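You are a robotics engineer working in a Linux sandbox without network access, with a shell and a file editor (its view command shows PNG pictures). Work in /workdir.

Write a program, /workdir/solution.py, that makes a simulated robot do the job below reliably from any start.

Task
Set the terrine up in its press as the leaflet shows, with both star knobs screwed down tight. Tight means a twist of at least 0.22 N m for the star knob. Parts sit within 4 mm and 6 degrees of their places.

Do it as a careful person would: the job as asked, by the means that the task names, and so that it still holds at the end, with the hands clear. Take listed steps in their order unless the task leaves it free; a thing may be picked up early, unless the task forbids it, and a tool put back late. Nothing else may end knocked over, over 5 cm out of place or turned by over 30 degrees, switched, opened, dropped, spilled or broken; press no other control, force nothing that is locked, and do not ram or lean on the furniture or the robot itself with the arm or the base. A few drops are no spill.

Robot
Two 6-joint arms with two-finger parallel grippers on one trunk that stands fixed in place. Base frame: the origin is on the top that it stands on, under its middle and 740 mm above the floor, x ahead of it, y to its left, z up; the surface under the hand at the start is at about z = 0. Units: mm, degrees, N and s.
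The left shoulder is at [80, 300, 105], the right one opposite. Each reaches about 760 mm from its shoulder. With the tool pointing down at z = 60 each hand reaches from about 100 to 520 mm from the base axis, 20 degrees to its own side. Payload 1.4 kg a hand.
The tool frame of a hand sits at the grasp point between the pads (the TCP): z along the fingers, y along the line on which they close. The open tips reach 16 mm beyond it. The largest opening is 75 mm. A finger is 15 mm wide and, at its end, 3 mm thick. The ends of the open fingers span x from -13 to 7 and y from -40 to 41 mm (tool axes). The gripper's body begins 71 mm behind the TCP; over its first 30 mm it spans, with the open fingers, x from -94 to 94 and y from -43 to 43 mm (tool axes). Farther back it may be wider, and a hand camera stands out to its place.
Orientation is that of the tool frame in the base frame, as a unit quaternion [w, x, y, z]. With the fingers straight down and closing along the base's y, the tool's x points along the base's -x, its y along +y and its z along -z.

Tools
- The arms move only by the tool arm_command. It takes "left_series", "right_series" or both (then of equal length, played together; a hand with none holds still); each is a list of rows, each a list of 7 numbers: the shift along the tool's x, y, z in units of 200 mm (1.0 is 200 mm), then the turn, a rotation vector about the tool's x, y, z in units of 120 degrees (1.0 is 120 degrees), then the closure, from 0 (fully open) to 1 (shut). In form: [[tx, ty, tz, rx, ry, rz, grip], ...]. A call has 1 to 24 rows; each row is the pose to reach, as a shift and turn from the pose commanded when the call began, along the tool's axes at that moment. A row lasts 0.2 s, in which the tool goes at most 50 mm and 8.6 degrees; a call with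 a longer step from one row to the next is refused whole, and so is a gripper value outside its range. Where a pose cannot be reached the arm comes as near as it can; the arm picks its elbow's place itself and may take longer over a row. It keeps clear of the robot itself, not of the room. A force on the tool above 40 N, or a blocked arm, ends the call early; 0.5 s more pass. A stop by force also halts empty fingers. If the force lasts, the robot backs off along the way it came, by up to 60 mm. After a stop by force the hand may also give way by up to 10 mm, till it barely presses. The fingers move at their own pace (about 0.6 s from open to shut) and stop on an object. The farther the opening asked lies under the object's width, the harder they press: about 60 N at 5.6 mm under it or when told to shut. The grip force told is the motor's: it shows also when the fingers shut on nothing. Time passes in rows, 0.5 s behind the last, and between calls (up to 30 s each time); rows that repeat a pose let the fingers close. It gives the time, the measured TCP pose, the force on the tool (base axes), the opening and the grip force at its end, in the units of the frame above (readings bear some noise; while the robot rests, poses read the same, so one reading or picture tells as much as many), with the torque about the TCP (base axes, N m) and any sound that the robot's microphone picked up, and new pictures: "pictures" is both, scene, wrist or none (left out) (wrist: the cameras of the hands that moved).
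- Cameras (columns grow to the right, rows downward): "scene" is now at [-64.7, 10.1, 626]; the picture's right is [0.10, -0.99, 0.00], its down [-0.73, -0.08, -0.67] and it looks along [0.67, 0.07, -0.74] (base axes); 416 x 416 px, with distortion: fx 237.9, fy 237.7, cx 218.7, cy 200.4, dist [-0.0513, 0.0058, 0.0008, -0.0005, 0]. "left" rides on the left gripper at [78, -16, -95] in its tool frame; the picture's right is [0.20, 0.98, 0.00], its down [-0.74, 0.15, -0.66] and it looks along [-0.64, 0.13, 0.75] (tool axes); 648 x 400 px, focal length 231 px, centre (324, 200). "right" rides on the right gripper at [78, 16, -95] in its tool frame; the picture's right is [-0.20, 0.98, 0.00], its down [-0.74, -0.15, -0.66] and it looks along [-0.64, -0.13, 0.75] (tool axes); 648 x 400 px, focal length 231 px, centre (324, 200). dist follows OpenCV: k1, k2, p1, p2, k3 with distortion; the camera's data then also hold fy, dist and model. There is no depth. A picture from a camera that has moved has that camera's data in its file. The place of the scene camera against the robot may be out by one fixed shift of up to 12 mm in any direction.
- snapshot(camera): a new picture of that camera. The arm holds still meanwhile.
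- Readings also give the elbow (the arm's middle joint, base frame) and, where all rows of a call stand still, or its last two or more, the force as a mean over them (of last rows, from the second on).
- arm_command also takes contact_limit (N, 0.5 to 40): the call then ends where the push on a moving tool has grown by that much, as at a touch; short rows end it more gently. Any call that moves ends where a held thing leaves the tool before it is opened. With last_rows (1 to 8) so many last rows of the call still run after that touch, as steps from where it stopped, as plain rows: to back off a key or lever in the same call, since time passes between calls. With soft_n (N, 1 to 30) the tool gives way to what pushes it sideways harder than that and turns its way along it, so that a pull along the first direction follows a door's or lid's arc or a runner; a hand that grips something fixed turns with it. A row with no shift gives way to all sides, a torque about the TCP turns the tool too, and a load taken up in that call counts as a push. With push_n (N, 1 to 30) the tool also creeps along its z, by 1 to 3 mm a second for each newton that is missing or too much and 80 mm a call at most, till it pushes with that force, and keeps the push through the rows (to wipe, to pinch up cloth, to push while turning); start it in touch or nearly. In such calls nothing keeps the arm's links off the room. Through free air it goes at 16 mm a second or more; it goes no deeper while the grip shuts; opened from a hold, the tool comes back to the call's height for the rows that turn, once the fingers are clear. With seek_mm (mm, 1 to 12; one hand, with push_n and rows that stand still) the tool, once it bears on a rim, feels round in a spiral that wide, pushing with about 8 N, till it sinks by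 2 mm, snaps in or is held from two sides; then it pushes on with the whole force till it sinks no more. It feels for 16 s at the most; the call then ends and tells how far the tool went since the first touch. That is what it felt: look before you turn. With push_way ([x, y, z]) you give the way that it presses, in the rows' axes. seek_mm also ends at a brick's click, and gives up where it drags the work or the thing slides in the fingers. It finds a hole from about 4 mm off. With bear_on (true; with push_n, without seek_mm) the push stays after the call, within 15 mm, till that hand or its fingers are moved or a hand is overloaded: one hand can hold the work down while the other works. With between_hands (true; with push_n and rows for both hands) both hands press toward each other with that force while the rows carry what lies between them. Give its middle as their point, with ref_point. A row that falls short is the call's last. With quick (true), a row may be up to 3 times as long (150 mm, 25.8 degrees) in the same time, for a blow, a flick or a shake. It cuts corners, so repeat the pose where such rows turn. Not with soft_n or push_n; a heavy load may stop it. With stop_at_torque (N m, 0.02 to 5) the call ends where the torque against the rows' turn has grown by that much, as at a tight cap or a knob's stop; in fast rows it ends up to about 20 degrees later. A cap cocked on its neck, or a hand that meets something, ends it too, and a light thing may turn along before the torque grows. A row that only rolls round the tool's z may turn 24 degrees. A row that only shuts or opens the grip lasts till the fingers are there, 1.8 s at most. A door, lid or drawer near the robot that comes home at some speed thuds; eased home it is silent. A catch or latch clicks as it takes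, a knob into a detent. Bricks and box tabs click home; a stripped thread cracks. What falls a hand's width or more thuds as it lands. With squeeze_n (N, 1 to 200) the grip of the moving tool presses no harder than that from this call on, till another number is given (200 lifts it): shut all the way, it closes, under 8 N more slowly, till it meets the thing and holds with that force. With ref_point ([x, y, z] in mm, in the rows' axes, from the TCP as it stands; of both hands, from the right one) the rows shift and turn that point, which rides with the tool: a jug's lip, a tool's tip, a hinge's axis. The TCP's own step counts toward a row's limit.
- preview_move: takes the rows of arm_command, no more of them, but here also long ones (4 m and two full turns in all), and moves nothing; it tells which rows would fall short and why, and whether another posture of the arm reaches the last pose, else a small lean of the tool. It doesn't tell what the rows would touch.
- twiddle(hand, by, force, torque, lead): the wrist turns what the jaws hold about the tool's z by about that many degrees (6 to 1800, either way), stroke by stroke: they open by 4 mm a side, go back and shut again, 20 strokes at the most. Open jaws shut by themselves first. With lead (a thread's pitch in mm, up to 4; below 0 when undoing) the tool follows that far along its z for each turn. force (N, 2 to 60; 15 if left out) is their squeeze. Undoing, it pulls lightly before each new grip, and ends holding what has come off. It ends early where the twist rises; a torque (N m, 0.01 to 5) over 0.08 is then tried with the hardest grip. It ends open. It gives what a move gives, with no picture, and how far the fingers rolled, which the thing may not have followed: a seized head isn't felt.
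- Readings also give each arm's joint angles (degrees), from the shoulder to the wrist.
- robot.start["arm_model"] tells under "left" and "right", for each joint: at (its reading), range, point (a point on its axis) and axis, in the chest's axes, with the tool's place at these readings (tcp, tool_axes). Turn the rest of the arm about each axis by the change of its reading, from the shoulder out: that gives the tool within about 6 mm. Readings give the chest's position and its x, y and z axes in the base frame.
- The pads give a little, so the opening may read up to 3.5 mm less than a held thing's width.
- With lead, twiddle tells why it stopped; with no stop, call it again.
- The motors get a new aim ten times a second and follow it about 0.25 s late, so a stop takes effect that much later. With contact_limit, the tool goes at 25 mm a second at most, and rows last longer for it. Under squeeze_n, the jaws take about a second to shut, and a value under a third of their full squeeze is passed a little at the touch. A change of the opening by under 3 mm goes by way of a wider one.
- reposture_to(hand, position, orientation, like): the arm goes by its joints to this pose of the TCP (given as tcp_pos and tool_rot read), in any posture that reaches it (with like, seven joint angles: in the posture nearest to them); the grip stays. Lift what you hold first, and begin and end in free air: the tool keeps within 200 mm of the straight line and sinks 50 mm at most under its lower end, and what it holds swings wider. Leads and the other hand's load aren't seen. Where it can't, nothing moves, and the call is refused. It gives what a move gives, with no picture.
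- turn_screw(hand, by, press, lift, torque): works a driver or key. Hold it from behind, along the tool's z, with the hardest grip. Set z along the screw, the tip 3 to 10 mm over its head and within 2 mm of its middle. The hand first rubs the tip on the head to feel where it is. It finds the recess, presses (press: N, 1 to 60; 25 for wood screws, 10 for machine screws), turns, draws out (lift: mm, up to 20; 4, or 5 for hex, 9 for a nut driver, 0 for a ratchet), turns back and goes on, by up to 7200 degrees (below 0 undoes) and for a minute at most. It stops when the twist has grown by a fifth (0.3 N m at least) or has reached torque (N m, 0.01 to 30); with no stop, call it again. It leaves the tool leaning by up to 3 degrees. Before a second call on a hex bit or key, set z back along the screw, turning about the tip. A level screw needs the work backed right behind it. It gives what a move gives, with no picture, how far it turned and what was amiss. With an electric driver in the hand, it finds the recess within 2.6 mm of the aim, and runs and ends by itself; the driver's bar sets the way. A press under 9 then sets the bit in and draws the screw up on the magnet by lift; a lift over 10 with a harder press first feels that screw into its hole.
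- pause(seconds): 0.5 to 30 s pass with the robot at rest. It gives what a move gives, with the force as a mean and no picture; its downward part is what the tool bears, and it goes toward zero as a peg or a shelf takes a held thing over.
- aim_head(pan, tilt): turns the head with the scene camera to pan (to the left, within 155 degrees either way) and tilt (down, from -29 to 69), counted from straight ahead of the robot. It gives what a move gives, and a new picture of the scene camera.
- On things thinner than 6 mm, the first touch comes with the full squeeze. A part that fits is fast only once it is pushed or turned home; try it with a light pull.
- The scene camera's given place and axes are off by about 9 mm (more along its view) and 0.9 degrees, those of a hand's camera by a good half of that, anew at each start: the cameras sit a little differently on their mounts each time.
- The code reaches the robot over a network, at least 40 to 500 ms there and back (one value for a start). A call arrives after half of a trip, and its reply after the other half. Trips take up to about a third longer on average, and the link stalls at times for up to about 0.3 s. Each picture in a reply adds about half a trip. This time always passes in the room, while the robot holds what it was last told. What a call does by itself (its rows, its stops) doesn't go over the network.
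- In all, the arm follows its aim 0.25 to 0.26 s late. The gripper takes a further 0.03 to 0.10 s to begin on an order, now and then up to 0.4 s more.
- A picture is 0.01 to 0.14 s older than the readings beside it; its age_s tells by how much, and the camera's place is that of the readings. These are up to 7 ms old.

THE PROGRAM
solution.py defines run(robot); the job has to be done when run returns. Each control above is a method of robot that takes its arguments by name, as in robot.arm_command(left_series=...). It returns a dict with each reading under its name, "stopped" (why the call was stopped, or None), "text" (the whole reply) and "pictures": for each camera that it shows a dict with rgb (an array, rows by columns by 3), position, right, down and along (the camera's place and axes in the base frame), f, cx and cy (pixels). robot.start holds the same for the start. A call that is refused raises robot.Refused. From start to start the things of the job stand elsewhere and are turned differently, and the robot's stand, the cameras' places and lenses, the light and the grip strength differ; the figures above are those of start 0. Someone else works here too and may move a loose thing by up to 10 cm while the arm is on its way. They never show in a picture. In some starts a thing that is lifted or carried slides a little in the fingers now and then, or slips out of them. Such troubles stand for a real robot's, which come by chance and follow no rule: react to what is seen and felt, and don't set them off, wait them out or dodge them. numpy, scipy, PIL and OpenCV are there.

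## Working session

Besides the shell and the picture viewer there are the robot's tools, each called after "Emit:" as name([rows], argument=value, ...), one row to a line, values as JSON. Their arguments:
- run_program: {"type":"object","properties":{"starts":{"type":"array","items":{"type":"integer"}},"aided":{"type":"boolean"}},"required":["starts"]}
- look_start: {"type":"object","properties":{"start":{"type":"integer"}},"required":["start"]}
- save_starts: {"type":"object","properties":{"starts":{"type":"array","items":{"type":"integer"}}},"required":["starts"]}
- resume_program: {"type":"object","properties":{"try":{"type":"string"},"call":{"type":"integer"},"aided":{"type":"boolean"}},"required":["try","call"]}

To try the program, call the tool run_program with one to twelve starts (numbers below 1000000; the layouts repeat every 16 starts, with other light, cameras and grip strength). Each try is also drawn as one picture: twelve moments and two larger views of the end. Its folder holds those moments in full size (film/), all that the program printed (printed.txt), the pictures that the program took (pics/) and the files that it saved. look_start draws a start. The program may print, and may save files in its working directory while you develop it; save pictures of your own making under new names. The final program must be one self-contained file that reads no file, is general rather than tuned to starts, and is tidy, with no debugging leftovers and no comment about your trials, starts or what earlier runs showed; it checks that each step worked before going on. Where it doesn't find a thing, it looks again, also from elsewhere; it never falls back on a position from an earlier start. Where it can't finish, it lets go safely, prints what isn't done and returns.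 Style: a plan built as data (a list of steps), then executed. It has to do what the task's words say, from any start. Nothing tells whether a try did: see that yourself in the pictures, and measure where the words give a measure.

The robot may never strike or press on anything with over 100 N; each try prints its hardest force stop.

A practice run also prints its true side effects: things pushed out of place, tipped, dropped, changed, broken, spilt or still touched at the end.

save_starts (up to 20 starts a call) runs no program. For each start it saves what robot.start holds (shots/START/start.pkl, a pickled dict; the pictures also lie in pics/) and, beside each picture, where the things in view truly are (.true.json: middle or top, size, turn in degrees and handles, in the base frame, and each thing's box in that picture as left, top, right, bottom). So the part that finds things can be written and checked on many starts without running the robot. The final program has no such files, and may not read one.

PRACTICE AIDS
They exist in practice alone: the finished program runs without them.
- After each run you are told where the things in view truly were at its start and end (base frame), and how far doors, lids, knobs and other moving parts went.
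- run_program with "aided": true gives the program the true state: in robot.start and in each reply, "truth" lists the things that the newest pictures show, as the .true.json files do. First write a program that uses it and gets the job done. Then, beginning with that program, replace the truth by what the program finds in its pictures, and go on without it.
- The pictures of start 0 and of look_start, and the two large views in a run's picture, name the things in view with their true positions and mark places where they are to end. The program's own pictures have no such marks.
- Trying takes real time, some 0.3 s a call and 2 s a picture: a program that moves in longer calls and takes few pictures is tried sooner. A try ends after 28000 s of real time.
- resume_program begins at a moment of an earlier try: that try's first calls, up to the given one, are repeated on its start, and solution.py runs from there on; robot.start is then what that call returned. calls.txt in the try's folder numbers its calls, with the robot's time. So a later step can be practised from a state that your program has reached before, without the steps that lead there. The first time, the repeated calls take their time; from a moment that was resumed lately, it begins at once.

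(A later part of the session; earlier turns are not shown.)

```bash
cd /workdir; cat src/a_geometry.py src/b_parts.py
```

```text
"""Sets a terrine up in its press: tray, mould, plate, two blocks, bar and two star knobs.

The head camera finds the parts.  The hand cameras measure them against models of their edges, and a
Kalman filter turns these measurements into the places of the parts and the errors of the arms.
Lengths are in mm, angles in degrees, and poses are 4 x 4 matrices in the base frame.
"""
from collections import namedtuple
from contextlib import suppress
from copy import copy
from itertools import product

import cv2
import numpy as np
from scipy import ndimage
from scipy.spatial.transform import Rotation


class Trouble(Exception):
    """An action did not work out; the step may try again."""


# ---------------------------------------------------------------- geometry

X, Y, Z = 0, 1, 2
norm = np.linalg.norm


def frame(rotation, place):
    pose = np.zeros(np.broadcast_shapes(np.shape(rotation)[:-2], np.shape(place)[:-1]) + (4, 4))
    pose[..., :3, :3], pose[..., :3, 3], pose[..., 3, 3] = rotation, place, 1
    return pose


def shift(x=0, y=0, z=0):
    return frame(np.eye(3), np.stack(np.broadcast_arrays(x, y, z), -1))


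def turn(axis, angle):
    pose = np.tile(np.eye(4), np.shape(angle) + (1, 1))
    i, j = (axis + 1) % 3, (axis + 2) % 3
    pose[..., i, i] = pose[..., j, j] = np.cos(np.radians(angle))
    pose[..., j, i] = np.sin(np.radians(angle))
    pose[..., i, j] = -pose[..., j, i]
    return pose


def inv(pose):
    back = np.swapaxes(pose[..., :3, :3], -1, -2)
    return frame(back, -(back @ pose[..., :3, 3:])[..., 0])


def twist(six):
    """The pose that a shift and a rotation vector describe."""
    six = np.asarray(six, float)
    return frame(Rotation.from_rotvec(six[..., 3:], degrees=True).as_matrix(), six[..., :3])


def untwist(pose):
    return np.concatenate([pose[..., :3, 3], Rotation.from_matrix(pose[..., :3, :3]).as_rotvec(degrees=True)], -1)


def put(pose, points):
    return points @ np.swapaxes(pose[..., :3, :3], -1, -2) + pose[..., None, :3, 3]


def scatter(pose, sizes):
    """The covariance, in the axes of a pose, of shifts and turns of these sizes along and about the outer axes."""
    axes = np.kron(np.eye(2), pose[:3, :3].T)
    return (axes * np.square(sizes)) @ axes.T


def yaw_of(pose):
    return np.degrees(np.arctan2(pose[1, 0], pose[0, 0]))


def tilt_of(pose):
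    """How far the z axis of a pose leans from upright."""
    return np.degrees(np.arccos(np.clip(pose[..., 2, 2], -1, 1)))


def upright(pose, height):
    return shift(*pose[:2, 3], height) @ turn(Z, yaw_of(pose))


# ---------------------------------------------------------------- the arms' build

SIDES = {"left": 1, "right": -1}
LOWEST = np.array([-148, -88, 22, -88, 2, -118.0])
HIGHEST = np.array([148, 118, 175, 88, 178, 118.0])
UPPER_ARM, FOREARM, FOREARM_BEND = 264.0, np.hypot(245, 60), np.degrees(np.arctan2(60, 245))
DOWN = turn(Y, 180)
WRIST_TO_TOOL = DOWN @ shift(44, 0, 166.3)
PARKED = np.array([-138, 15, 72, 85, 90, 0.0])
READY = np.array([0, -5, 72, 85, 90, 0.0])
STIFFNESS = np.array([1.4, 1.4, 1.4, 0.17, 0.17, 0.17])  # N m per degree


def shoulder(side):
    return shift(60, 300 * side, 105)


def lens(side):
    """The hand camera's place in the tool frame, by design."""
    axes = [[0.2029 * side, -0.7386, -0.643], [0.9792, 0.1523 * side, 0.1336 * side], [0, -0.6567, 0.7541]]
    return frame(Rotation.from_matrix(axes).as_matrix(), [77.9, -16.1 * side, -95])


def links(side, q):
    """The frames of forearm, wrist and tool at the joint angles q."""
    upper = shoulder(side) @ turn(Z, -side * q[..., 0]) @ shift(20) @ turn(Y, q[..., 1])
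    forearm = upper @ shift(z=UPPER_ARM) @ turn(Y, q[..., 2] - 90)
    wrist = forearm @ shift(245, 0, 60) @ turn(Y, q[..., 3] - 90) @ shift(z=-74)
    return forearm, wrist, wrist @ turn(X, side * (q[..., 4] - 90)) @ turn(Z, side * q[..., 5]) @ WRIST_TO_TOOL


def forward(side, q):
    return links(side, q)[2]


def backward(side, tool):
    """The joint angles for a tool pose; out of reach, they break the joints' limits."""
    wrist = inv(shoulder(side)) @ tool @ inv(WRIST_TO_TOOL)
    swing = np.degrees(np.arctan2(wrist[..., 1, 3], wrist[..., 0, 3]))
    wrist = turn(Z, -swing) @ wrist
    pitch = np.arctan2(wrist[..., 0, 2], wrist[..., 2, 2])
    lean = np.degrees(np.arcsin(np.clip(-wrist[..., 1, 2], -1, 1)))
    roll = np.degrees(np.arctan2(wrist[..., 1, 0], wrist[..., 1, 1]))
    out, up = wrist[..., 0, 3] - 20 + 74 * np.sin(pitch), wrist[..., 2, 3] + 74 * np.cos(pitch)
    span = np.hypot(out, up)
    rise = np.arccos(np.clip((UPPER_ARM ** 2 + span ** 2 - FOREARM ** 2) / (2 * UPPER_ARM * span), -1, 1))
    bend = np.arccos(np.clip((span ** 2 - UPPER_ARM ** 2 - FOREARM ** 2) / (2 * UPPER_ARM * FOREARM), -1, 1))
    lift, elbow = np.degrees(np.arctan2(out, up) - rise), np.degrees(bend) + FOREARM_BEND
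    return np.stack([-side * swing, lift, elbow, np.degrees(pitch) + 180 - lift - elbow,
                     90 + side * lean, side * roll], -1)


def outreach(q):
    """How far the wrist is from the arm's upright axis."""
    out = 20 + UPPER_ARM * np.sin(np.radians(q[..., 1])) - 74 * np.sin(np.radians(q[..., 1:4].sum(-1) - 180))
    return out + FOREARM * np.sin(np.radians(q[..., 1] + q[..., 2] - FOREARM_BEND))


def leeway(q):
    """Degrees left to the nearest limit; a wrist close to the arm's own axis counts as one."""
    return np.minimum(np.minimum(q - LOWEST, HIGHEST - q).min(-1), (outreach(q) - 70) / 5)


def deadband(q):
    """How far friction keeps each joint behind its aim; the shoulder's grows with its burden."""
    return np.array([0.22, 0.1 + 0.0017 * outreach(q), 0.55, 0.5, 0.48, 0.4])


# Outlines of the left hand's shut fingers as its camera sees them; the right hand is their mirror image.
FINGER_OUTLINES = (
    (-1, [(-61.44, -3.62, -49.2), (-16.78, -0.47, 0.65), (-2.16, -0.04, 13.51), (6.47, -0.35, 15.39),
          (6.66, -2.75, 15.73), (7.05, -7.51, -12.07), (6.92, -25.25, -54.24), (6.75, -25.31, -62.06),
          (-41.59, -24.98, -62.1)]),
    (1, [(5.3, 24.22, -68.56), (6.12, 23.55, -49.12), (6.78, 7.37, -11.61), (6.94, 2.64, 15.53),
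         (5.63, 0.37, 16.02), (-6.98, -0.14, 12.63), (-50.03, 2.18, -36.74), (7.97, -35.47, -64.38),
         (-13.44, -35.88, -65.01)]))
FINGER_TIP = np.array([[7, 0, 16], [-2, 0, 15], [-8, 0, 11.5], [-17, 0, 0.5]])
FINGER_BALLS = np.array([
    (5, 1.5, 14, 2), (-1, 1.5, 13, 2), (-7, 2, 9, 2), (4, 2.5, 5, 3), (-5, 2.5, 1, 3), (-14, 2.5, -1, 3),
    (2, 4, -10, 5), (-11, 4, -11, 5), (-23, 4, -13, 5), (0, 7, -26, 8), (-17, 7, -27, 8), (-34, 6, -28, 7),
    (-3, 12, -46, 13), (-26, 12, -47, 13), (-50, 10, -49, 11), (-70, 10, -57, 11), (-86, 10, -64, 10)])
HAND_BALLS = np.array([(x, y, -83, 17) for x in (-82, -57, -32, -8) for y in (-31, 0, 31)]
                      + [(-44, 0, z, 33) for z in (-112, -140, -170)]
                      + [(90, -18, -111, 24), (58, -12, -116, 16), (30, -6, -121, 16), (2, 0, -126, 16)])
WRIST_BALLS = np.array([(0, 0, 0, 40), (0, 0, 74, 42), (68, 0, 0, 40), (40, 0, 50, 35)])
FOREARM_BALLS = np.array([(x, 0, 60, 38) for x in (50, 100, 150, 200)] + [(0, 0, 0, 50)])
BALL = np.array([way / norm(way) for way in product((-1, 0, 1), repeat=3) if any(way)])
FINE = 4.0  # balls round what is placed finely, the fingers and their load, count as so much smaller


def hand_balls(side, opening):
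    fingers = [(FINGER_BALLS + (0, opening / 2, 0, -FINE)) * (1, s, 1, 1) for s in (-1, 1)]
    return np.vstack(fingers + [HAND_BALLS * (1, side, 1, 1)])


# ---------------------------------------------------------------- models of the parts

LIGHT, DARK, BLUE, ORANGE, METAL, COOL = range(6)  # what an edge has on its inner side
ALWAYS, FAR, NEAR = 0, -1, 1  # the side of a part on which an edge shows


def outline(a, b, r, x=0.0, step=2.5):
    """Points round a rounded rectangle of half sizes a, b, counter-clockwise and evenly spaced."""
    angles = np.radians(np.linspace(0, 90, 12) + np.arange(0, 360, 90)[:, None])
    centres = np.array([(1, 1), (-1, 1), (-1, -1), (1, -1)]) * (a - r, b - r) + (x, 0)
    loop = (centres[:, None] + r * np.stack([np.cos(angles), np.sin(angles)], -1)).reshape(-1, 2)
    loop = np.vstack([loop, loop[:1]])
    way = np.r_[0, np.cumsum(norm(np.diff(loop, axis=0), axis=1))]
    marks = np.linspace(0, way[-1], max(16, int(way[-1] / step)), endpoint=False)
    return np.stack([np.interp(marks, way, loop[:, 0]), np.interp(marks, way, loop[:, 1])], -1)


def circle(r, x=0.0):
    return outline(r, r, r, x, 2.0)


def prism(a, b, r, low, high, x=0.0, y=0.0):
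    """An upright prism on a rounded rectangle."""
    return x, y, a, b, r, low, high


def walls(a, b, thick, high):
    return ([prism(a, thick / 2, 1, 0, high, y=s * (b - thick / 2)) for s in (-1, 1)]
            + [prism(thick / 2, b, 1, 0, high, x=s * (a - thick / 2)) for s in (-1, 1)])


class Shape:
    """The solid prisms of a part and the edges that a camera sees of it.

    loops: (points, height, contrast, side), where reversed points bound a hole.
    rods: (x, y, radius, low, high, contrast), upright cylinders that show their two flanks.
    """

    def __init__(self, prisms, loops, rods=()):
        self.prisms, self.rods = np.array(prisms, float), rods
        self.height = self.prisms[:, 6].max()
        self.half = (abs(self.prisms[:, :2]) + self.prisms[:, 2:4]).max(0)
        loops_in_space = [np.c_[xy, np.full(len(xy), z)] for xy, z, _, _ in loops]
        self.points = np.vstack(loops_in_space)
        self.runs = np.vstack([(np.roll(loop, -1, 0) - np.roll(loop, 1, 0)) / 2 for loop in loops_in_space])
        self.contrasts, self.sides = (np.concatenate([np.full(len(loop[0]), loop[k]) for loop in loops])
                                      for k in (2, 3))
        self.corners = np.array([(x + i * a * k, y + j * b * k, z) for x, y, a, b, r, *heights in prisms
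                                 for k in [1 - 0.3 * r / max(a, b)]
                                 for i in (-1, 1) for j in (-1, 1) for z in heights])

    def edges(self, eye):
        """Points on the edges seen from the eye, the stretch that each stands for, and their contrasts."""
        facing = np.sign((np.cross(self.runs, (0, 0, 1)) * (eye - self.points)).sum(1))
        shown = (self.sides == ALWAYS) | (self.sides == facing)
        found = [(self.points[shown], self.runs[shown], self.contrasts[shown])]
        for x, y, r, low, high, contrast in self.rods:
            count = int((high - low) / 2.5)
            heights = low + (high - low) * (np.arange(count) + 0.5) / count
            away = eye[:2] - (x, y)
            for s in (-1, 1):
                angle = np.arctan2(away[1], away[0]) + s * np.arccos(min(r / norm(away), 1))
                found.append((np.c_[np.tile((x + r * np.cos(angle), y + r * np.sin(angle)), (count, 1)), heights],
                              np.tile((0, 0, s * (high - low) / count), (count, 1)), np.full(count, contrast)))
        return [np.concatenate(column) for column in zip(*found)]

    def hides(self, eye, points, grow=None):
        """Which points lie behind the part; without grow, its own edges don't count as hidden."""
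        x, y, a, b, r, low, high = self.prisms.T
        root = np.sqrt(0.5)
        axes = np.array([(1, 0, 0), (0, 1, 0), (root, root, 0), (root, -root, 0), (0, 0, 1)])
        slant = (a + b - 2 * r) * root + r
        half = np.c_[a, b, slant, slant, (high - low) / 2] + (-0.7 - 0.09 * r[:, None] if grow is None else grow)
        middle = (np.c_[x, y, (low + high) / 2] - eye) @ axes.T
        pace = 1 / ((points - eye) @ axes.T + 1e-9)[:, None]
        enter, leave = middle * pace - half * abs(pace), middle * pace + half * abs(pace)
        return (np.maximum(enter.max(-1), 0) < np.minimum(leave.min(-1), 1)).any(1)

    def distance(self, points):
        x, y, a, b, r, low, high = self.prisms.T
        u, v = abs(points[..., :1] - x) - (a - r), abs(points[..., 1:2] - y) - (b - r)
        flat = np.hypot(np.maximum(u, 0), np.maximum(v, 0)) + np.minimum(np.maximum(u, v), 0) - r
        tall = abs(points[..., 2:] - (low + high) / 2) - (high - low) / 2
        return (np.hypot(np.maximum(flat, 0), np.maximum(tall, 0)) + np.minimum(np.maximum(flat, tall), 0)).min(-1)

    def balls(self):
        """Balls that fill the underside of the part, for when it is carried."""
        r = min(7, self.height / 2)
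        spots = [np.linspace(r - half, half - r, 1 + int(np.ceil((half - r) / 10))) for half in self.half]
        return np.array([(x, y, r, r) for x in spots[0] for y in spots[1]])


STUD_X, STUD_TOP, RING_X = 118.1, 133.7, 48.0
ENDS = (-1, 1)
STAR = np.array([(18.9 + 2.37 * np.cos(5 * a)) * np.array([np.cos(a), np.sin(a)])
                 for a in np.radians(np.arange(0, 360, 6))])
LOBES = 14.7 * np.array([(np.cos(a), np.sin(a)) for a in np.radians(np.arange(0, 360, 72))])
CARD, CARD_SLOPE = outline(215, 76.5, 1, step=6), np.sqrt(3)  # a leaflet leans back on its struts

SHAPES = {
    "press": Shape(
        [prism(135, 58, 1, 0, 10)]
        + [prism(r, r, r, low, high, s * STUD_X) for s in ENDS for r, low, high in ((7, 10, 110), (4, 110, STUD_TOP))],
        [(outline(135, 57.75, 1), 10, METAL, ALWAYS)]
        + [(circle(r, s * STUD_X), z, METAL, FAR) for s in ENDS for r, z in ((7, 110.2), (3.8, STUD_TOP))],
        [(s * STUD_X, 0, r, low, high, METAL) for s in ENDS for r, low, high in ((7, 10, 110), (3.8, 110, STUD_TOP))]),
    "tray": Shape(
        [prism(95, 42.5, 8, 0, 3)] + walls(92, 42.5, 2.5, 20)[:2] + walls(95, 39.5, 2.5, 20)[2:],
        [(outline(95, 42.4, 8), 20, LIGHT, ALWAYS), (outline(92.3, 40, 5.8)[::-1], 20.3, LIGHT, ALWAYS)]),
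    "mould": Shape(
        [prism(80, 27.7, 5, 0, 45)] + walls(78.5, 27.7, 3.5, 60)[:2] + walls(80, 26, 3.5, 60)[2:],
        [(outline(80, 27.65, 4.9), 60, ORANGE, FAR), (outline(76.95, 24.05, 2)[::-1], 59.3, ORANGE, FAR),
         (outline(79.3, 27, 4.9), 0, ORANGE, NEAR)]),
    "plate": Shape(
        [prism(75.5, 23.5, 2, 0, 9), prism(18, 7, 1.5, 9, 36)]
        + [prism(17.4, 17.4, 17.4, 9, 17.2, s * RING_X) for s in ENDS],
        [(outline(75.45, 23.5, 2), 9, LIGHT, ALWAYS), (outline(17.75, 6.75, 1.5), 36, LIGHT, FAR)]
        + [(ring, 17.25, LIGHT, side) for s in ENDS for ring, side in (
            (circle(17.47, s * RING_X), ALWAYS), (circle(14.5, s * RING_X)[::-1], FAR),
            (circle(15, s * RING_X)[::-1], NEAR))]),
    "block": Shape(
        [prism(12.2, 12.2, 12.2, 0, 40)],
        [(circle(11.7), 39.9, BLUE, FAR), (circle(12.17), 0.6, BLUE, NEAR)], [(0, 0, 12.15, 2, 36, BLUE)]),
    "bar": Shape(
        [prism(133, 14, 5, 0, 12)],
        [(outline(133, 14, 5), 11.9, METAL, ALWAYS)]
        + [(circle(4.25, s * STUD_X)[::-1], 11.7, METAL, ALWAYS) for s in ENDS]),
    "knob": Shape(
        [prism(16, 16, 16, 11, 23.7), prism(11.1, 11.1, 11.1, 0, 11)]
        + [prism(6.5, 6.5, 6.5, 11, 23.7, x, y) for x, y in LOBES],
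        [(STAR, 23.7, DARK, FAR), (STAR, 11, DARK, NEAR), (circle(11.1), -0.3, DARK, NEAR),
         (circle(5.25)[::-1], 23.7, LIGHT, ALWAYS)],
        [(0, 0, 11.1, 0, 11, DARK)] + [(x, y, 6.5, 11, 23.7, DARK) for x, y in LOBES]),
    "leaflet": Shape(
        [prism(215, (190 - y) / 2, 1, 0, y * CARD_SLOPE, y=(190 + y) / 2 - 20) for y in np.linspace(13, 153, 12)],
        [(CARD + (0, 56.5), (CARD[:, 1] + 76.5) * CARD_SLOPE, LIGHT, ALWAYS)]),
}


class Fingers:
    """The silhouette of a hand's fingers, to be fitted like a Shape."""

    def __init__(self, side, width):
        points, runs = [], []
        for finger, corners in FINGER_OUTLINES:
            corners = (np.array(corners) + (0, finger * width / 2, 0)) * (1, side, 1)
            for start, end in zip(corners, corners[1:]):
                shares = np.linspace(0.15, 0.85, 2 + int(norm(end - start) / 3))[:, None]
                points.append(start + (end - start) * shares)
                runs.append(np.tile(side * (end - start) / len(shares), (len(shares), 1)))
        self.points, self.runs = np.vstack(points), np.vstack(runs)

    def edges(self, eye):
        return self.points, self.runs, np.full(len(self.points), DARK)

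    def hides(self, eye, points):
        return np.zeros(len(points), bool)
```

```bash
cd /workdir; cat src/c_vision.py src/d_belief.py
```

```text
# ---------------------------------------------------------------- pictures

RANDOM = np.random.default_rng(0)
# How each contrast mixes red, green and blue, in pictures scaled so that the table's wood is (1, 1, 1).
MIXES = np.array([(0, 0, 0.7), (-0.55, -0.45, 0), (-0.72, -0.3, 0.33), (1.6, -1.6, 0), (0.33, 0.33, 0.33),
                  (-0.5, 0, 0.5)], np.float32)
FAINT = 0.035  # the slope per pixel at which an edge counts half
SWELL = 0.5  # pixels by which a picture may show things too large or small
Fit = namedtuple("Fit", "offset information support length")


def wood_colour(rgb):
    """The commonest warm colour of a picture."""
    image = cv2.GaussianBlur(rgb.astype(np.float32), (0, 0), 1) + 4
    red, yellow = np.log(image[..., 0] / image[..., 1]), np.log(image[..., 1] / image[..., 2])
    warm = (red + yellow > 0.33) & (red + yellow < 1.2) & (image[..., 0] > 70) & (red > 0) & (yellow > 0)
    counts, marks, _ = np.histogram2d(red[warm], yellow[warm], 60, [[0, 0.9], [0, 0.9]])
    i, j = np.unravel_index(cv2.GaussianBlur(counts, (0, 0), 1.5).argmax(), counts.shape)
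    return np.median(image[warm & (abs(red - marks[i]) < 0.07) & (abs(yellow - marks[j]) < 0.12)], 0)


def ramp(value, none, full):
    return np.clip((value - none) / (full - none), 0, 1)


def likeness(colours, tint):
    """How far colours, taken against the wood, are grey or white (LIGHT), DARK, BLUE or ORANGE."""
    red, green, blue = np.moveaxis(np.log(colours + 0.03), -1, 0)
    cool, bright = blue - red, colours.mean(-1)
    if tint == LIGHT:
        grey = ramp(cool, 0.1, 0.26) * ramp(cool, 0.85, 0.6) * ramp(2 * green - red - blue, 0.4, 0.2)
        return grey * ramp(bright, 0.3, 0.5)
    if tint == DARK:
        return ramp(bright, 0.55, 0.3) * ramp(cool, 1.2, 0.7)
    if tint == BLUE:
        return ramp(cool, 0.5, 0.85) * ramp(blue - green, 0.15, 0.35)
    return ramp(red - green, 0.08, 0.22)


def pick(image, pixels):
    pixels = pixels.astype(np.float32)
    return cv2.remap(image, pixels[..., 0], pixels[..., 1], cv2.INTER_LINEAR, borderMode=cv2.BORDER_REPLICATE)


class Picture:
    """One camera picture, with its colours taken against the table's wood."""

    def __init__(self, data, wood):
        self.data, self.size = data, np.array(data["rgb"].shape[1::-1])
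        axes = np.array([data["right"], data["down"], data["along"]], float).T
        self.pose = frame(Rotation.from_matrix(axes).as_matrix(), data["position"])
        self.image = cv2.GaussianBlur((data["rgb"] / wood).astype(np.float32), (0, 0), 0.6)
        self.covered = np.zeros(self.image.shape[:2], np.uint8)
        self.fields, self.joints = {}, None

    def project(self, points):
        """Pixels of points given in the camera's frame."""
        data, depth = self.data, np.maximum(points[..., 2], 5)
        x, y = np.clip(points[..., 0] / depth, -2, 2), np.clip(points[..., 1] / depth, -2, 2)
        if data.get("dist") is not None:
            k1, k2, p1, p2, k3 = data["dist"][:5]
            r = x * x + y * y
            swell = 1 + r * (k1 + r * (k2 + r * k3))
            x, y = (x * swell + 2 * p1 * x * y + p2 * (r + 2 * x * x),
                    y * swell + 2 * p2 * x * y + p1 * (r + 2 * y * y))
        return np.stack([data["f"] * x + data["cx"], data.get("fy", data["f"]) * y + data["cy"]], -1) - 0.5

    def index(self, pixels):
        pixels = np.clip(pixels + 0.5, 0, self.size - 1).astype(int)
        return pixels[..., 1], pixels[..., 0]

    def shows(self, pixels):
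        return ((pixels > 2) & (pixels < self.size - 3)).all(-1) & (self.covered[self.index(pixels)] == 0)

    def cover(self, points, margin):
        """Takes the hull of some points out of the picture."""
        hull = cv2.convexHull(self.project(points).round().astype(np.int32))
        cv2.fillConvexPoly(self.covered, hull, 1)
        cv2.polylines(self.covered, [hull], True, 1, 2 * margin)

    def field(self, contrast, blur):
        """Blurred directions of one contrast's edges, as complex numbers; for metal the angle is doubled."""
        if (contrast, blur) not in self.fields:
            level = cv2.GaussianBlur(self.image.mean(2), (0, 0), 2) + 0.2
            slopes = []
            for mix in MIXES[[METAL, COOL] if contrast == METAL else [contrast]]:
                mixed = self.image @ mix
                slopes.append((cv2.Sobel(mixed, -1, 1, 0) + 1j * cv2.Sobel(mixed, -1, 0, 1)) / (-8 * level))
            power = sum(abs(slope) ** 2 for slope in slopes)
            field = sum(slope ** 2 for slope in slopes) if contrast == METAL else slopes[0] * np.sqrt(power)
            field = field / (power + (1.5 * FAINT) ** 2) * (self.covered == 0)
            self.fields[contrast, blur] = (cv2.GaussianBlur(field.real, (0, 0), blur)
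                                           + 1j * cv2.GaussianBlur(field.imag, (0, 0), blur))
        return self.fields[contrast, blur]

    def edges_near(self, pixels, outward, contrasts, reach):
        """For each model point: how far out the likeliest edge lies, and how clear it is."""
        steps = np.arange(-reach - 1, reach + 1.1, 0.5)
        line = pixels[:, None] + outward[:, None] * steps[:, None]
        along = (outward[:, ::-1] * (1, -1))[:, None]
        colours = sum(pick(self.image, line + k * along) for k in (-1, 0, 1)) / 3
        drop = (colours[:, :-2] - colours[:, 2:]) / (colours.mean((1, 2), keepdims=True) + 0.2)
        slope = np.where((contrasts == METAL)[:, None], np.hypot(drop @ MIXES[METAL], drop @ MIXES[COOL]),
                         np.maximum((drop * MIXES[contrasts][:, None]).sum(2), 0))
        before, here, after = slope[:, :-2], slope[:, 1:-1], slope[:, 2:]
        places = steps[2:-2] + np.clip((before - after) / np.minimum(before - 2 * here + after, -1e-9) / 4, -0.3, 0.3)
        clear = (here >= before) * (here > after) * here ** 2 / (here ** 2 + FAINT ** 2)
        clear = clear * np.minimum(here / 0.15, 1) ** 0.3 * np.exp(-(places / (0.4 * reach)) ** 2 / 2)
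        if BLUE in contrasts:
            inside = colours[:, np.maximum(np.arange(len(steps) - 4) - 4, 0)]
            clear *= ramp(inside[..., 2] / (inside[..., 0] + 0.01), 1.3, 1.7)
        best = np.arange(len(pixels)), clear.argmax(1)
        return places[best], clear[best]


class Sighting:
    """Fits a shape to one picture.  seen is its expected pose before the camera and spread the covariance
    of that pose in its own axes; others lists the (shape, pose before the camera) that may hide it."""

    def __init__(self, picture, shape, seen, spread, others=()):
        self.picture, self.shape, self.seen, self.spread, self.others = picture, shape, seen, spread, others

    def visible(self, offset):
        """The edge points in view: their places, pixels, outward normals, lengths in pixels and contrasts."""
        pose = self.seen @ twist(offset)
        eye = inv(pose)[:3, 3]
        points, runs, contrasts = self.shape.edges(eye)
        before = put(pose, points)
        pixels = self.picture.project(before)
        keep = (before[:, 2] > 30) & self.picture.shows(pixels)
        beyond = eye + (points - eye) * np.where(np.isin(contrasts, (DARK, BLUE)), 2, 1)[:, None]
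        keep[keep] = ~self.shape.hides(eye, beyond[keep])
        for shape, other in self.others:
            keep[keep] = ~shape.hides(inv(other)[:3, 3], put(inv(other), before[keep]), 0.8)
        points, pixels = points[keep], pixels[keep]
        along = self.picture.project(put(pose, points + runs[keep] / 10)) - pixels
        lengths = norm(along, axis=1) + 1e-9
        return points, pixels, along[:, ::-1] * (-1, 1) / lengths[:, None], lengths * 10, contrasts[keep]

    def guesses(self):
        """Offsets to start from: where the pose is uncertain, the best of many random ones."""
        points, pixels, outward, lengths, contrasts = self.visible(np.zeros(6))
        if len(points) < 8:
            return [], 0
        few = slice(None, None, 1 + len(points) // 120)
        points, pixels, normals, contrasts = points[few], pixels[few], outward[few] @ (1, 1j), contrasts[few]
        root = np.linalg.cholesky(self.spread)

        def project(offsets):
            return self.picture.project(put(self.seen @ twist(offsets), points))

        stray = np.sqrt(((project(root.T) - pixels) ** 2).sum(0).mean())
        best, scale = np.zeros((1, 6)), 1.3
        while stray * scale > 1.2:
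            blur = float(np.clip(round(stray * scale / 4), 1, 5))
            count = int(np.clip(400 * stray * scale, 1000, 6000))
            draws = best[RANDOM.integers(len(best), size=count)] + RANDOM.normal(size=(count, 6)) * scale
            rows, columns = self.picture.index(project(draws @ root.T))
            score = np.zeros(count)
            for contrast in set(contrasts):
                some = contrasts == contrast
                wanted = np.conj(normals[some] ** (2 if contrast == METAL else 1))
                found = self.picture.field(contrast, blur)[rows[:, some], columns[:, some]]
                score += np.maximum((found * wanted).real, 0) @ lengths[few][some]
            score *= np.exp(-0.006 * (draws ** 2).sum(1))
            best, scale = draws[np.argsort(-score)[:25]], scale / 3.5
        starts = []
        for offset in np.r_[best @ root.T]:
            if len(starts) < 3 and all(abs(project(offset) - project(start)).max() > 2 for start in starts):
                starts.append(offset)
        return starts + [np.zeros(6)] * bool(1 < stray < 6), stray

    def refine(self, offset):
        """Moves the shape onto the edges nearby, which may all seem a little swollen or shrunk.

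        The support is the share of its edges that are found; ends and sides count alike, however long they are.
        """
        prior, state = np.diag(np.full(7, 1 / SWELL ** 2)), np.r_[offset, 0]
        prior[:6, :6] = np.linalg.inv(self.spread)
        for reach in (5, 4, 3, 2.5, 2, 2):
            points, pixels, outward, lengths, contrasts = self.visible(state[:6])
            if len(points) < 8:
                return None
            misses, clear = self.picture.edges_near(pixels + outward * state[6], outward, contrasts, reach)
            nudged = self.picture.project(put(self.seen @ twist(state[:6] + np.eye(6) * 0.01), points))
            slopes = np.vstack([((nudged - pixels) * outward).sum(2) / 0.01, np.ones(len(points))])
            weighted = slopes * (clear * lengths / 4)
            known = weighted @ slopes.T
            state = state + np.linalg.solve(known + prior, weighted @ misses - prior @ state)
        information = known[:6, :6] - np.outer(known[6, :6], known[6, :6]) / (known + prior)[6, 6]
        shares = lengths * slopes[:2] ** 2 / ((slopes[:2] ** 2).sum(0) + 1e-9) + 10 * lengths / lengths.sum()
        return Fit(state[:6], information, np.mean(shares @ clear / shares.sum(1)), lengths.sum())

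    def fit(self):
        fits = [fit for fit in map(self.refine, self.guesses()[0]) if fit]
        prior = np.linalg.inv(self.spread)
        return max(fits, key=lambda fit: fit.support - 0.004 * fit.offset @ prior @ fit.offset, default=None)


# ---------------------------------------------------------------- what the robot believes

NO_CHANGE = np.zeros(144)  # room for the whole state of the filter
FIT_ERROR = np.array([0.2, 0.2, 0.25, 0.15, 0.15, 0.08])
ON_TABLE = np.array([1, 1, 0.02, 0.02, 0.02, 0.6])
LEAST_SUPPORT, NO_SUPPORT = 0.4, 0.27  # the shares of its edges that show a thing to be there, or not


class Thing:
    """A part.  Its pose is in the frame of its carrier: a hand, the press or, with none, the base."""

    def __init__(self, belief, kind):
        self.kind, self.shape, self.part = kind, SHAPES.get(kind), PARTS.get(kind)
        self.pose, self.carrier, self.found = np.eye(4), None, False
        self.slot = belief.enlist(self, np.ones(6))

    @property
    def held(self):
        return isinstance(self.carrier, Arm)

    @property
    def known(self):
        return self.found and (not isinstance(self.carrier, Thing) or self.carrier.known)

    def correct(self, change):
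        self.pose = self.pose @ twist(change)

    def forget(self):
        """Keeps only where it was last believed to be."""
        self.pose, self.carrier, self.found = self.place(), None, False

    def place(self, change=NO_CHANGE):
        pose = self.pose @ twist(change[..., self.slot])
        return self.carrier.place(change) @ pose if self.carrier else pose

    def scatter(self, sizes):
        """The covariance, in its own axes, of shifts and turns along and about its carrier's axes."""
        if not self.held:
            return scatter(self.pose, sizes)
        axes = untwist(inv(self.pose) @ twist(np.eye(6) * 0.01) @ self.pose).T * 100
        return (axes * np.square(sizes)) @ axes.T


class Forecast:
    """What is expected of a pose that is a function of the filter's state, and how surely."""

    def __init__(self, belief, function):
        self.belief, self.function, self.pose = belief, function, function(NO_CHANGE)
        self.slopes = untwist(inv(self.pose) @ function(np.eye(len(belief.covariance)) * 0.01)).T * 100

    def spread(self):
        return self.slopes @ self.belief.covariance @ self.slopes.T + np.diag(FIT_ERROR ** 2)

    def learn(self, offset, information):
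        """Takes in a measurement, given by the offset that is likeliest with it and by its information."""
        cross, spread = self.belief.covariance @ self.slopes.T, self.spread()
        gain, change = cross @ np.linalg.inv(spread), np.zeros(len(cross))
        for _ in range(3):
            change += gain @ (offset - untwist(inv(self.pose) @ self.function(change)))
        drop = cross @ information @ np.linalg.solve(np.eye(6) + spread @ information, cross.T)
        self.belief.covariance -= (drop + drop.T) / 2
        for member in self.belief.members:
            member.correct(change[member.slot])


class Belief:
    """A Kalman filter over the errors of the cameras and arms and the poses of the things."""

    def __init__(self):
        self.members, self.covariance = [], np.zeros((0, 0))

    def enlist(self, member, sizes):
        first = len(self.covariance)
        self.members.append(member)
        self.covariance = np.pad(self.covariance, (0, len(sizes)))
        self.covariance[first:, first:] = np.diag(sizes ** 2)
        return np.arange(first, len(self.covariance))

    def fade(self, slot, keep, sizes):
        self.covariance[slot] *= keep
        self.covariance[:, slot] *= keep
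        self.covariance[slot, slot] += (1 - keep ** 2) * np.square(sizes)

    def doubt(self, thing, sizes):
        """Allows that a thing has moved on its carrier."""
        self.covariance[np.ix_(thing.slot, thing.slot)] += thing.scatter(sizes)

    def assume(self, thing, pose, sizes, carrier=None):
        thing.pose, thing.carrier, thing.found = pose, carrier, True
        self.fade(thing.slot, 0, 0.01)
        self.doubt(thing, sizes)

    def hand_over(self, thing, carrier, sizes):
        """Gives a thing, where it is, to another carrier."""
        forecast = Forecast(self, lambda change: inv(carrier.place(change)) @ thing.place(change)
                            if carrier else thing.place(change))
        self.covariance[thing.slot] = forecast.slopes @ self.covariance
        self.covariance[:, thing.slot] = self.covariance @ forecast.slopes.T
        thing.pose, thing.carrier = forecast.pose, carrier
        self.doubt(thing, sizes)

    def constrain(self, thing, pose, sizes):
        """Learns that a thing has a pose on its carrier, give or take the sizes."""
        forecast = Forecast(self, lambda change: thing.pose @ twist(change[..., thing.slot]))
        spread, slack = forecast.spread(), thing.scatter(sizes)
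        forecast.learn(spread @ np.linalg.solve(spread + slack, untwist(inv(thing.pose) @ pose)), np.linalg.inv(slack))

    def observe(self, eye, picture, thing, others=(), drift=None, least=LEAST_SUPPORT):
        """Measures a thing in a picture, also allowing for a drift.

        Tells whether it is there, or None if the picture leaves that open.
        """
        forecast = Forecast(self, lambda change: inv(eye.camera(picture, change)) @ thing.place(change))
        others = [(other.shape, forecast.pose @ inv(thing.place()) @ other.place()) for other in others]
        fit = Sighting(picture, thing.shape, forecast.pose, forecast.spread(), others).fit()
        if not fit or fit.length < 20:
            return None
        if drift is not None and fit.support < 0.85:
            moved = Sighting(picture, thing.shape, forecast.pose, forecast.spread() + thing.scatter(drift), others).fit()
            if moved and moved.length > 0.7 * fit.length and moved.support > max(fit.support, 0.45) + 0.1:
                fit = moved
                self.doubt(thing, drift)
        if fit.support > least:
            forecast.learn(fit.offset, fit.information)
            return True
        return None if fit.support > NO_SUPPORT else False
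```

```bash
cd /workdir; cat src/e_arm.py src/f_room.py
```

```text
# ---------------------------------------------------------------- the robot

WIDEST = 75.0
# An arm's errors: the joints' zero points, their passing wobble, the camera's mount and the arm's foot.
ZEROS, WOBBLE, MOUNT, FOOT = slice(0, 6), slice(6, 12), slice(12, 18), slice(18, 24)
WOBBLE_SIZE = np.array([0.15, 0.13, 0.16, 0.22, 0.16, 0.16])
ARM_ERROR_SIZE = np.r_[1, 1, 1.2, 2.4, 2.2, 2.2, WOBBLE_SIZE, 5, 5, 6, 0.45, 0.45, 0.45, 3, 3, 2, 0.3, 0.3, 0.01]
HEAD_ERROR_SIZE = np.array([6, 6, 9, 0.7, 0.7, 0.7])


class Head:
    """The scene camera."""

    def __init__(self, robot, belief):
        self.robot, self.errors = robot, np.zeros(6)
        self.slot = belief.enlist(self, HEAD_ERROR_SIZE)
        self.wood = wood_colour(robot.start["pictures"]["scene"]["rgb"])

    def correct(self, change):
        self.errors += change

    def camera(self, picture, change=NO_CHANGE):
        return picture.pose @ twist(self.errors + change[..., self.slot])

    def snap(self, pan, tilt):
        return Picture(self.robot.aim_head(pan=pan, tilt=tilt)["pictures"]["scene"], self.wood)


class Arm:
    """One arm: where it truly is, and moves that make up for its joints' friction and sag."""

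    def __init__(self, robot, belief, name):
        self.robot, self.belief, self.name, self.side = robot, belief, name, SIDES[name]
        self.errors = np.r_[np.zeros(21), 0.4 * self.side, -0.6, 0]
        self.slot = belief.enlist(self, ARM_ERROR_SIZE)
        self.wood = wood_colour(robot.start["pictures"][name]["rgb"])
        self.load, self.push, self.opening, self.q = None, None, WIDEST, None
        self.read(robot.start)
        self.aim, self.bend, self.opened = self.q, np.zeros(6), WIDEST
        self.fingers, self.mounts = Thing(belief, "fingers"), []
        self.note_mount(robot.start["pictures"][name])

    @property
    def parked(self):
        return abs(self.q - PARKED).max() < 5

    def correct(self, change):
        self.errors += change

    def foot(self, errors):
        return shoulder(self.side) @ twist(errors[..., FOOT]) @ inv(shoulder(self.side))

    def links(self, q, change=NO_CHANGE):
        errors = self.errors + change[..., self.slot]
        foot = self.foot(errors)
        return [foot @ link for link in links(self.side, q + errors[..., ZEROS] + errors[..., WOBBLE])]

    def tool(self, q):
        """The true pose of the tool when the joints read q."""
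        return self.links(q)[2]

    def place(self, change=NO_CHANGE):
        return self.links(self.q, change)[2]

    def solve(self, tool):
        """What the joints read when the tool truly has this pose."""
        return backward(self.side, inv(self.foot(self.errors)) @ tool) - self.errors[ZEROS] - self.errors[WOBBLE]

    def posture(self, tool):
        """Like solve, but the tool leans outward, about its load, where the wrist's limit asks for that."""
        q = self.solve(tool)
        for _ in range(3):
            excess = np.clip(q[..., 3] - HIGHEST[3] + 1, 0, 20)
            pivot = frame(np.eye(3), (tool @ self.load.pose if self.load else tool)[..., :3, 3])
            pivot = pivot @ turn(Z, -self.side * q[..., 0])
            tool = pivot @ turn(Y, -excess / 1.35) @ inv(pivot) @ tool
            q = self.solve(tool)
        return q

    def note_mount(self, data):
        """Works out where on the tool the pictures' data put the camera."""
        self.mounts.append(put(inv(forward(self.side, self.q)), np.array([data["position"]]))[0])
        self.mount = frame(lens(self.side)[:3, :3], np.median(self.mounts, 0))

    def lens(self, change=NO_CHANGE):
        return self.mount @ twist((self.errors + change[..., self.slot])[..., MOUNT])

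    def camera(self, picture, change=NO_CHANGE):
        return self.links(picture.joints, change)[2] @ self.lens(change)

    def balls(self, q, opening, load=None):
        """The centres and radii of balls round the arm, hand and load."""
        forearm, wrist, tool = self.links(q)
        groups = [(tool, hand_balls(self.side, opening)), (wrist, WRIST_BALLS), (forearm, FOREARM_BALLS)]
        if load:
            groups.append((tool @ load.pose, load.shape.balls() - (0, 0, 0, FINE)))
        return (np.concatenate([put(pose, balls[:, :3]) for pose, balls in groups], -2),
                np.concatenate([balls[:, 3] for _, balls in groups]))

    def hulls(self):
        """Sets of points whose hulls hold the arm."""
        forearm, wrist, tool = self.links(self.q)
        joints = [shift(z=-70) @ shoulder(self.side), shoulder(self.side), forearm, wrist @ shift(z=74),
                  tool @ shift(-20, 0, -110), tool @ shift(-10, 0, -20)]
        balls = [joint[:3, 3] + radius * BALL for joint, radius in zip(joints, (55, 55, 60, 75, 115, 50))]
        return [np.vstack(pair) for pair in zip(balls, balls[1:])]

    def sag(self, q):
        """How far each joint is bent by the load's weight or, with the load set down, by the push."""
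        burden = -self.push if self.push is not None else self.load.part.weight if self.load else 0
        middle = self.load.pose @ shift(z=self.load.shape.height / 2) if self.load else np.eye(4)
        heights = (forward(self.side, q + np.vstack([np.eye(6), np.zeros(6)]) * 0.01) @ middle)[:, 2, 3]
        return burden * (heights[:6] - heights[6]) / np.radians(10) / STIFFNESS

    def read(self, reply):
        joints = np.array(reply[self.name + "_joint angles"])[[0, 1, 3, 4, 5, 6]]
        told = Rotation.from_quat(np.roll(reply[self.name + "_tool_rot"], -1))
        rotation = Rotation.concatenate([told, Rotation.from_matrix(forward(self.side, joints)[:3, :3])]).mean()
        q = backward(self.side, frame(rotation.as_matrix(), reply[self.name + "_tcp_pos"]))
        if self.q is not None:
            way = abs(q - self.q).max()
            keep = np.exp(-way / 25 - min(way, 0.5) / 4)
            self.errors[WOBBLE] *= keep
            self.belief.fade(self.slot[WOBBLE], keep, WOBBLE_SIZE)
        self.q, self.width, self.reply = q, reply[self.name + "_gripper_width"], reply

    def command(self, aims, **options):
        """Plays the joint angles as rows; a new opening of the fingers comes first."""
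        if self.opening != self.opened:
            aims, self.opened = [self.aim, *aims], self.opening
        for first in range(0, len(aims), 24):
            some = np.array(aims[first:first + 24])
            rows = untwist(inv(forward(self.side, self.aim)) @ forward(self.side, some)) / np.repeat([200, 120], 3)
            rows = np.c_[rows.round(7), np.full(len(rows), 1 - self.opening / WIDEST)].tolist()
            try:
                reply = self.robot.arm_command(**{self.name + "_series": rows}, **options)
            except self.robot.Refused as refusal:
                raise Trouble(f"the {self.name} arm refused a move: {refusal}") from None
            self.read(reply)
            self.aim = some[-1]
            if reply["stopped"] or "out of reach" in reply["text"]:
                self.aim, self.bend = self.q, np.zeros(6)
                if "left the tool" in reply["text"]:
                    self.drop()
                raise Trouble(f"the {self.name} arm stopped: {reply['stopped'] or 'out of reach'}")

    def follow(self, path, pace, steady=False, **options):
        """Goes through joint angles, at most pace mm a row, with each joint's aim ahead by its deadband.

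        With steady, what the joints lag beyond their deadband now is made up for as well.
        """
        gap = self.aim - self.q - self.bend
        lead = np.clip(gap, -deadband(self.q), deadband(self.q))
        bias, q, aims = (gap - lead) * steady, self.q, [self.aim]
        for goal in path:
            lead, self.bend = np.clip(lead + 5 * (goal - q), -deadband(goal), deadband(goal)), self.sag(goal)
            aim = np.clip(goal + lead + bias + self.bend, LOWEST - (1, 1, 5, 1, 1, 0), HIGHEST + (1, 1, 1, 1, 1, 0))
            poses = forward(self.side, np.linspace(aims[-1], aim, 9))
            steps = 8 * untwist(inv(poses[:-1]) @ poses[1:])
            count = max(norm(steps[:, :3], axis=1).max() / pace, abs(aim - aims[-1]).max() / 12,
                        norm(steps[:, 3:], axis=1).max() / min(8, 2 + pace / 4))
            aims += list(np.linspace(aims[-1], aim, int(count) + 2)[1:])
            q = goal
        easing = [aims[-1] + (aims[-2] - aims[-1]) * rest for rest in (0.45, 0.15, 0.03, 0)]
        self.command(aims[1:-1] + easing, **options)

    def trace(self, tools, pace, steady=False, **options):
        """Goes through true poses."""
        path = self.posture(tools)
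        if leeway(path).min() < -3:
            raise Trouble(f"the {self.name} arm cannot reach that far")
        self.follow(path, pace, steady, **options)

    def glide(self, goal, pace=10, steady=False):
        """Goes straight to a true pose."""
        way = untwist(inv(self.place()) @ goal)
        count = 1 + int(max(norm(way[:3]) / pace, norm(way[3:]) / 5))
        self.trace(self.place() @ twist(np.outer(np.arange(1, count + 1) / count, way)), pace * 2, steady)

    def settle(self, goal, within, tries):
        """Goes to a true pose in free air and closes in on it."""
        goal = self.tool(self.posture(goal))
        for attempt in range(tries):
            miss = self.place()[:3, 3] - goal[:3, 3]
            if norm(miss * (1, 1, 0.35)) < within and norm(untwist(inv(goal) @ self.place())[3:]) < 0.7 * within:
                return
            self.glide(goal, steady=attempt > 0)

    def grip(self, opening, squeeze=200):
        self.opening = opening
        self.command([self.aim] * 2, squeeze_n=squeeze)

    def drop(self):
        """Notes that the load is gone."""
        if self.load:
            self.load.forget()
        self.load = None

    def relax(self):
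        """Stops pushing or pulling on whatever the hand touches."""
        self.push, self.bend = None, np.zeros(6)
        self.command(np.linspace(self.aim, self.q, 4)[1:])

    def snap(self):
        picture = Picture(self.robot.snapshot(camera=self.name)["pictures"][self.name], self.wood)
        self.note_mount(picture.data)
        self.q = picture.joints = backward(self.side, picture.pose @ inv(self.mount))
        back = inv(self.lens())
        for finger in ENDS:
            tip = np.array([(7, 0, 16), (7, 3, 16), (-2, 0, 15), (-8, 0, 12), (-18, 0, 0), (7, 7.5, -12), (-30, 7, -14)])
            root = np.array([(7, 0, -12), (7, 7.5, -12), (-30, 0, -14), (7, 0, -70), (7, 26, -54), (7, 26, -70),
                             (-62, 0, -50), (-94, 0, -62), (-94, 26, -70)])
            for corners in (tip, root):
                picture.cover(put(back, (corners + (0, self.width / 2, 0)) * (1, finger, 1)), 3)
        picture.cover(put(back, np.array([(x, y, z) for x in (-94, 8) for y in (-48, 48) for z in (-64, -95)])), 3)
        return picture

    def see_fingers(self):
        """Learns how the camera sits on the hand from a picture of the empty fingers."""
        picture, self.fingers.shape = self.snap(), Fingers(self.side, self.width)
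        picture.covered[:] = 0
        self.belief.assume(self.fingers, np.eye(4), (0.2, 0.1, 0.2, 0.1, 0.1, 0.1), self)
        self.belief.observe(self, picture, self.fingers)


# ---------------------------------------------------------------- keeping clear

FREE = 45.0  # a clearance that is as good as any
CELL = 4.0
MAP = np.stack(np.meshgrid(np.arange(-60, 800, CELL), np.arange(-800, 800, CELL), 0, indexing="ij"), -1)[:, :, 0]
CLUTTER_HEIGHT = 100.0  # how tall unknown things are taken to be
POLE = Shape([prism(48, 48, 48, 0, 25), prism(30, 30, 30, 0, 560)], [(circle(1), 0, DARK, FAR)])
ARM_FOOT = Shape([prism(38, 100, 10, 0, 6), prism(50, 50, 50, 0, 150)], [(circle(1), 0, DARK, FAR)])
ARM_POST = Shape([prism(75, 75, 75, 0, 460)], [(circle(1), 0, DARK, FAR)])


class Room:
    """The obstacles, and ways between them."""

    def __init__(self, things):
        self.things, self.clutter = things, np.full(MAP.shape[:2], 200.0)

    def note_clutter(self, taken):
        """Takes in on which cells of the map something unknown stands."""
        self.clutter = CELL * (ndimage.distance_transform_edt(~taken) - ndimage.distance_transform_edt(taken))

    def clutter_gaps(self, points, radii):
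        """The gaps to the unknown things.  Their height is a guess, so they are shunned but never bar the way."""
        cells = np.clip(((points - MAP[0, 0])[..., :2] / CELL).round().astype(int), 0, np.array(MAP.shape[:2]) - 1)
        beside = self.clutter[cells[..., 0], cells[..., 1]] + points[..., 2] / 6
        gaps = np.maximum(beside, points[..., 2] - CLUTTER_HEIGHT) - radii
        return np.maximum(gaps, np.clip(6.5 + gaps / 15, 3.5, 7))

    def clearance(self, arm, points, radii, skip=(), table=True):
        """The least gap between a set of balls and the room, for each set."""
        flat = points.reshape(-1, 3)
        gaps = np.minimum(flat[:, 2] if table else np.inf, np.full(len(flat), 200.0))
        solids = [(thing.shape, thing.place()) for thing in self.things
                  if (thing.found or thing.kind == "press") and not thing.held and thing not in skip]
        solids += [(POLE, np.eye(4)), (ARM_FOOT, shift(60, 300 * arm.side)), (ARM_POST, shift(50, -310 * arm.side))]
        for shape, pose in solids:
            local = put(inv(pose), flat)
            near = (abs(local - (0, 0, shape.height / 2)) < np.r_[shape.half, shape.height / 2] + 80).all(1)
            gaps[near] = np.minimum(gaps[near], shape.distance(local[near]))
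        gaps = np.minimum(gaps.reshape(points.shape[:-1]) - radii, self.clutter_gaps(points, radii))
        return np.minimum(gaps.min(-1), FREE)

    def gaps(self, arm, q, opening, load=None, skip=()):
        return self.clearance(arm, *arm.balls(q, opening, load), skip)

    def rate(self, arm, tools, opening, skip, give, slack=0):
        """The cost of each row of tool poses: infinite out of reach or in collision, high close to either.

        give tells for each pose of a row by how much it may ask for more than the wrist's limit.
        """
        q = arm.solve(tools)
        room = leeway(q - np.outer(give, np.eye(6)[3])).min(-1) + slack
        cost, able = np.full(room.shape, np.inf), room > 2.5
        if able.any():
            gap = self.gaps(arm, q[able], opening, skip=skip).min(-1) + slack
            cost[able] = np.where(gap > 3, 60 / np.maximum(gap, 3) + 40 / room[able], np.inf)
        return cost + 0.5 * np.maximum(q[..., 3].max(-1) - HIGHEST[3], 0)

    def leg_costs(self, arm, starts, goals, floor):
        """The cost of going straight, by the joints, from each start to its goal."""
        starts, goals = np.broadcast_arrays(starts, goals)
        sweep = (abs(goals - starts) * (8, 8, 6, 4, 3, 2.5)).max(-1)
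        q = np.linspace(starts, goals, 3 + int(sweep.max() / 18))
        points, radii = arm.balls(q, max(arm.width, arm.opening), arm.load)
        gaps = self.clearance(arm, points, radii)
        pain = 1 + 25 * (1 - gaps / FREE) ** 3
        if arm.load:
            pain += (tilt_of(arm.tool(q) @ arm.load.pose) / arm.load.part.lean) ** 2
        steps = norm(np.diff(points, axis=0), axis=-1).max(-1)
        cost = ((pain[1:] + pain[:-1]) / 2 * steps).sum(0)
        return np.where((gaps.min(0) < floor) | (leeway(q[1:-1]).min(0) < -2), np.inf, cost)

    def way_points(self, arm, q, spread, floor):
        """Postures above or inward of q that can be reached straight from it, with the cost of that."""
        count = 30
        raised = shift(*(RANDOM.normal(size=(2, count)) * 25 * spread), RANDOM.uniform(15, 130, count)) @ arm.tool(q)
        bends = RANDOM.uniform((-8, -35, -20, -22, -8, -15), (8, 3, 20, 8, 8, 15), (count, 6)) * spread
        bends[:, 3] -= bends[:, 1] + bends[:, 2]
        posts = np.vstack([arm.solve(raised), q + bends, np.r_[q[0], READY[1:5], q[5]]])
        posts = np.vstack([q, posts[leeway(posts) > 1]])
        costs = self.leg_costs(arm, q, posts, floor)
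        merit = costs + 25 * (FREE - self.gaps(arm, posts, max(arm.width, arm.opening), arm.load))
        merit -= 2 * np.minimum(arm.tool(posts)[:, 2, 3], 230) * RANDOM.uniform(0, 3, len(posts))
        best = np.r_[0, 1 + np.argsort(merit[1:])[:6]]
        return posts[best], costs[best]

    def travel(self, arm, goal):
        """Takes the arm to the joint angles of the goal, slowly where it is close to something."""
        opening, corners = max(arm.width, arm.opening), None
        floor = min(6, self.gaps(arm, np.array([arm.q, goal]), opening, arm.load).min() - 1.5)
        for spread in (1, 1, 1.5, 1.5, 2, 2, 2.5, 2.5):
            (outs, out_costs), (ins, in_costs) = (self.way_points(arm, q, spread, floor) for q in (arm.q, goal))
            costs = out_costs[:, None] + self.leg_costs(arm, outs[:, None], ins, floor) + in_costs
            if np.isfinite(costs.min()):
                i, j = np.unravel_index(costs.argmin(), costs.shape)
                corners = [arm.q, outs[i], ins[j], goal]
                break
        if corners is None:
            raise Trouble(f"no free way for the {arm.name} arm")
        fine = np.vstack([np.linspace(a, b, 2 + int(abs(b - a).max() * 3)) for a, b in zip(corners, corners[1:])])
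        points, radii = arm.balls(fine, opening, arm.load)
        gaps = ndimage.minimum_filter1d(self.clearance(arm, points, radii), 15)
        pace = np.clip(gaps * 0.9, 8, 30 if arm.load else 40)
        rows = np.r_[0, np.cumsum(norm(np.diff(points, axis=0), axis=-1).max(-1) / pace[1:])]
        marks = np.searchsorted(rows, np.linspace(0, rows[-1], 2 + int(rows[-1]))[1:-1])
        arm.follow(np.vstack([fine[marks], goal]), 44)
```

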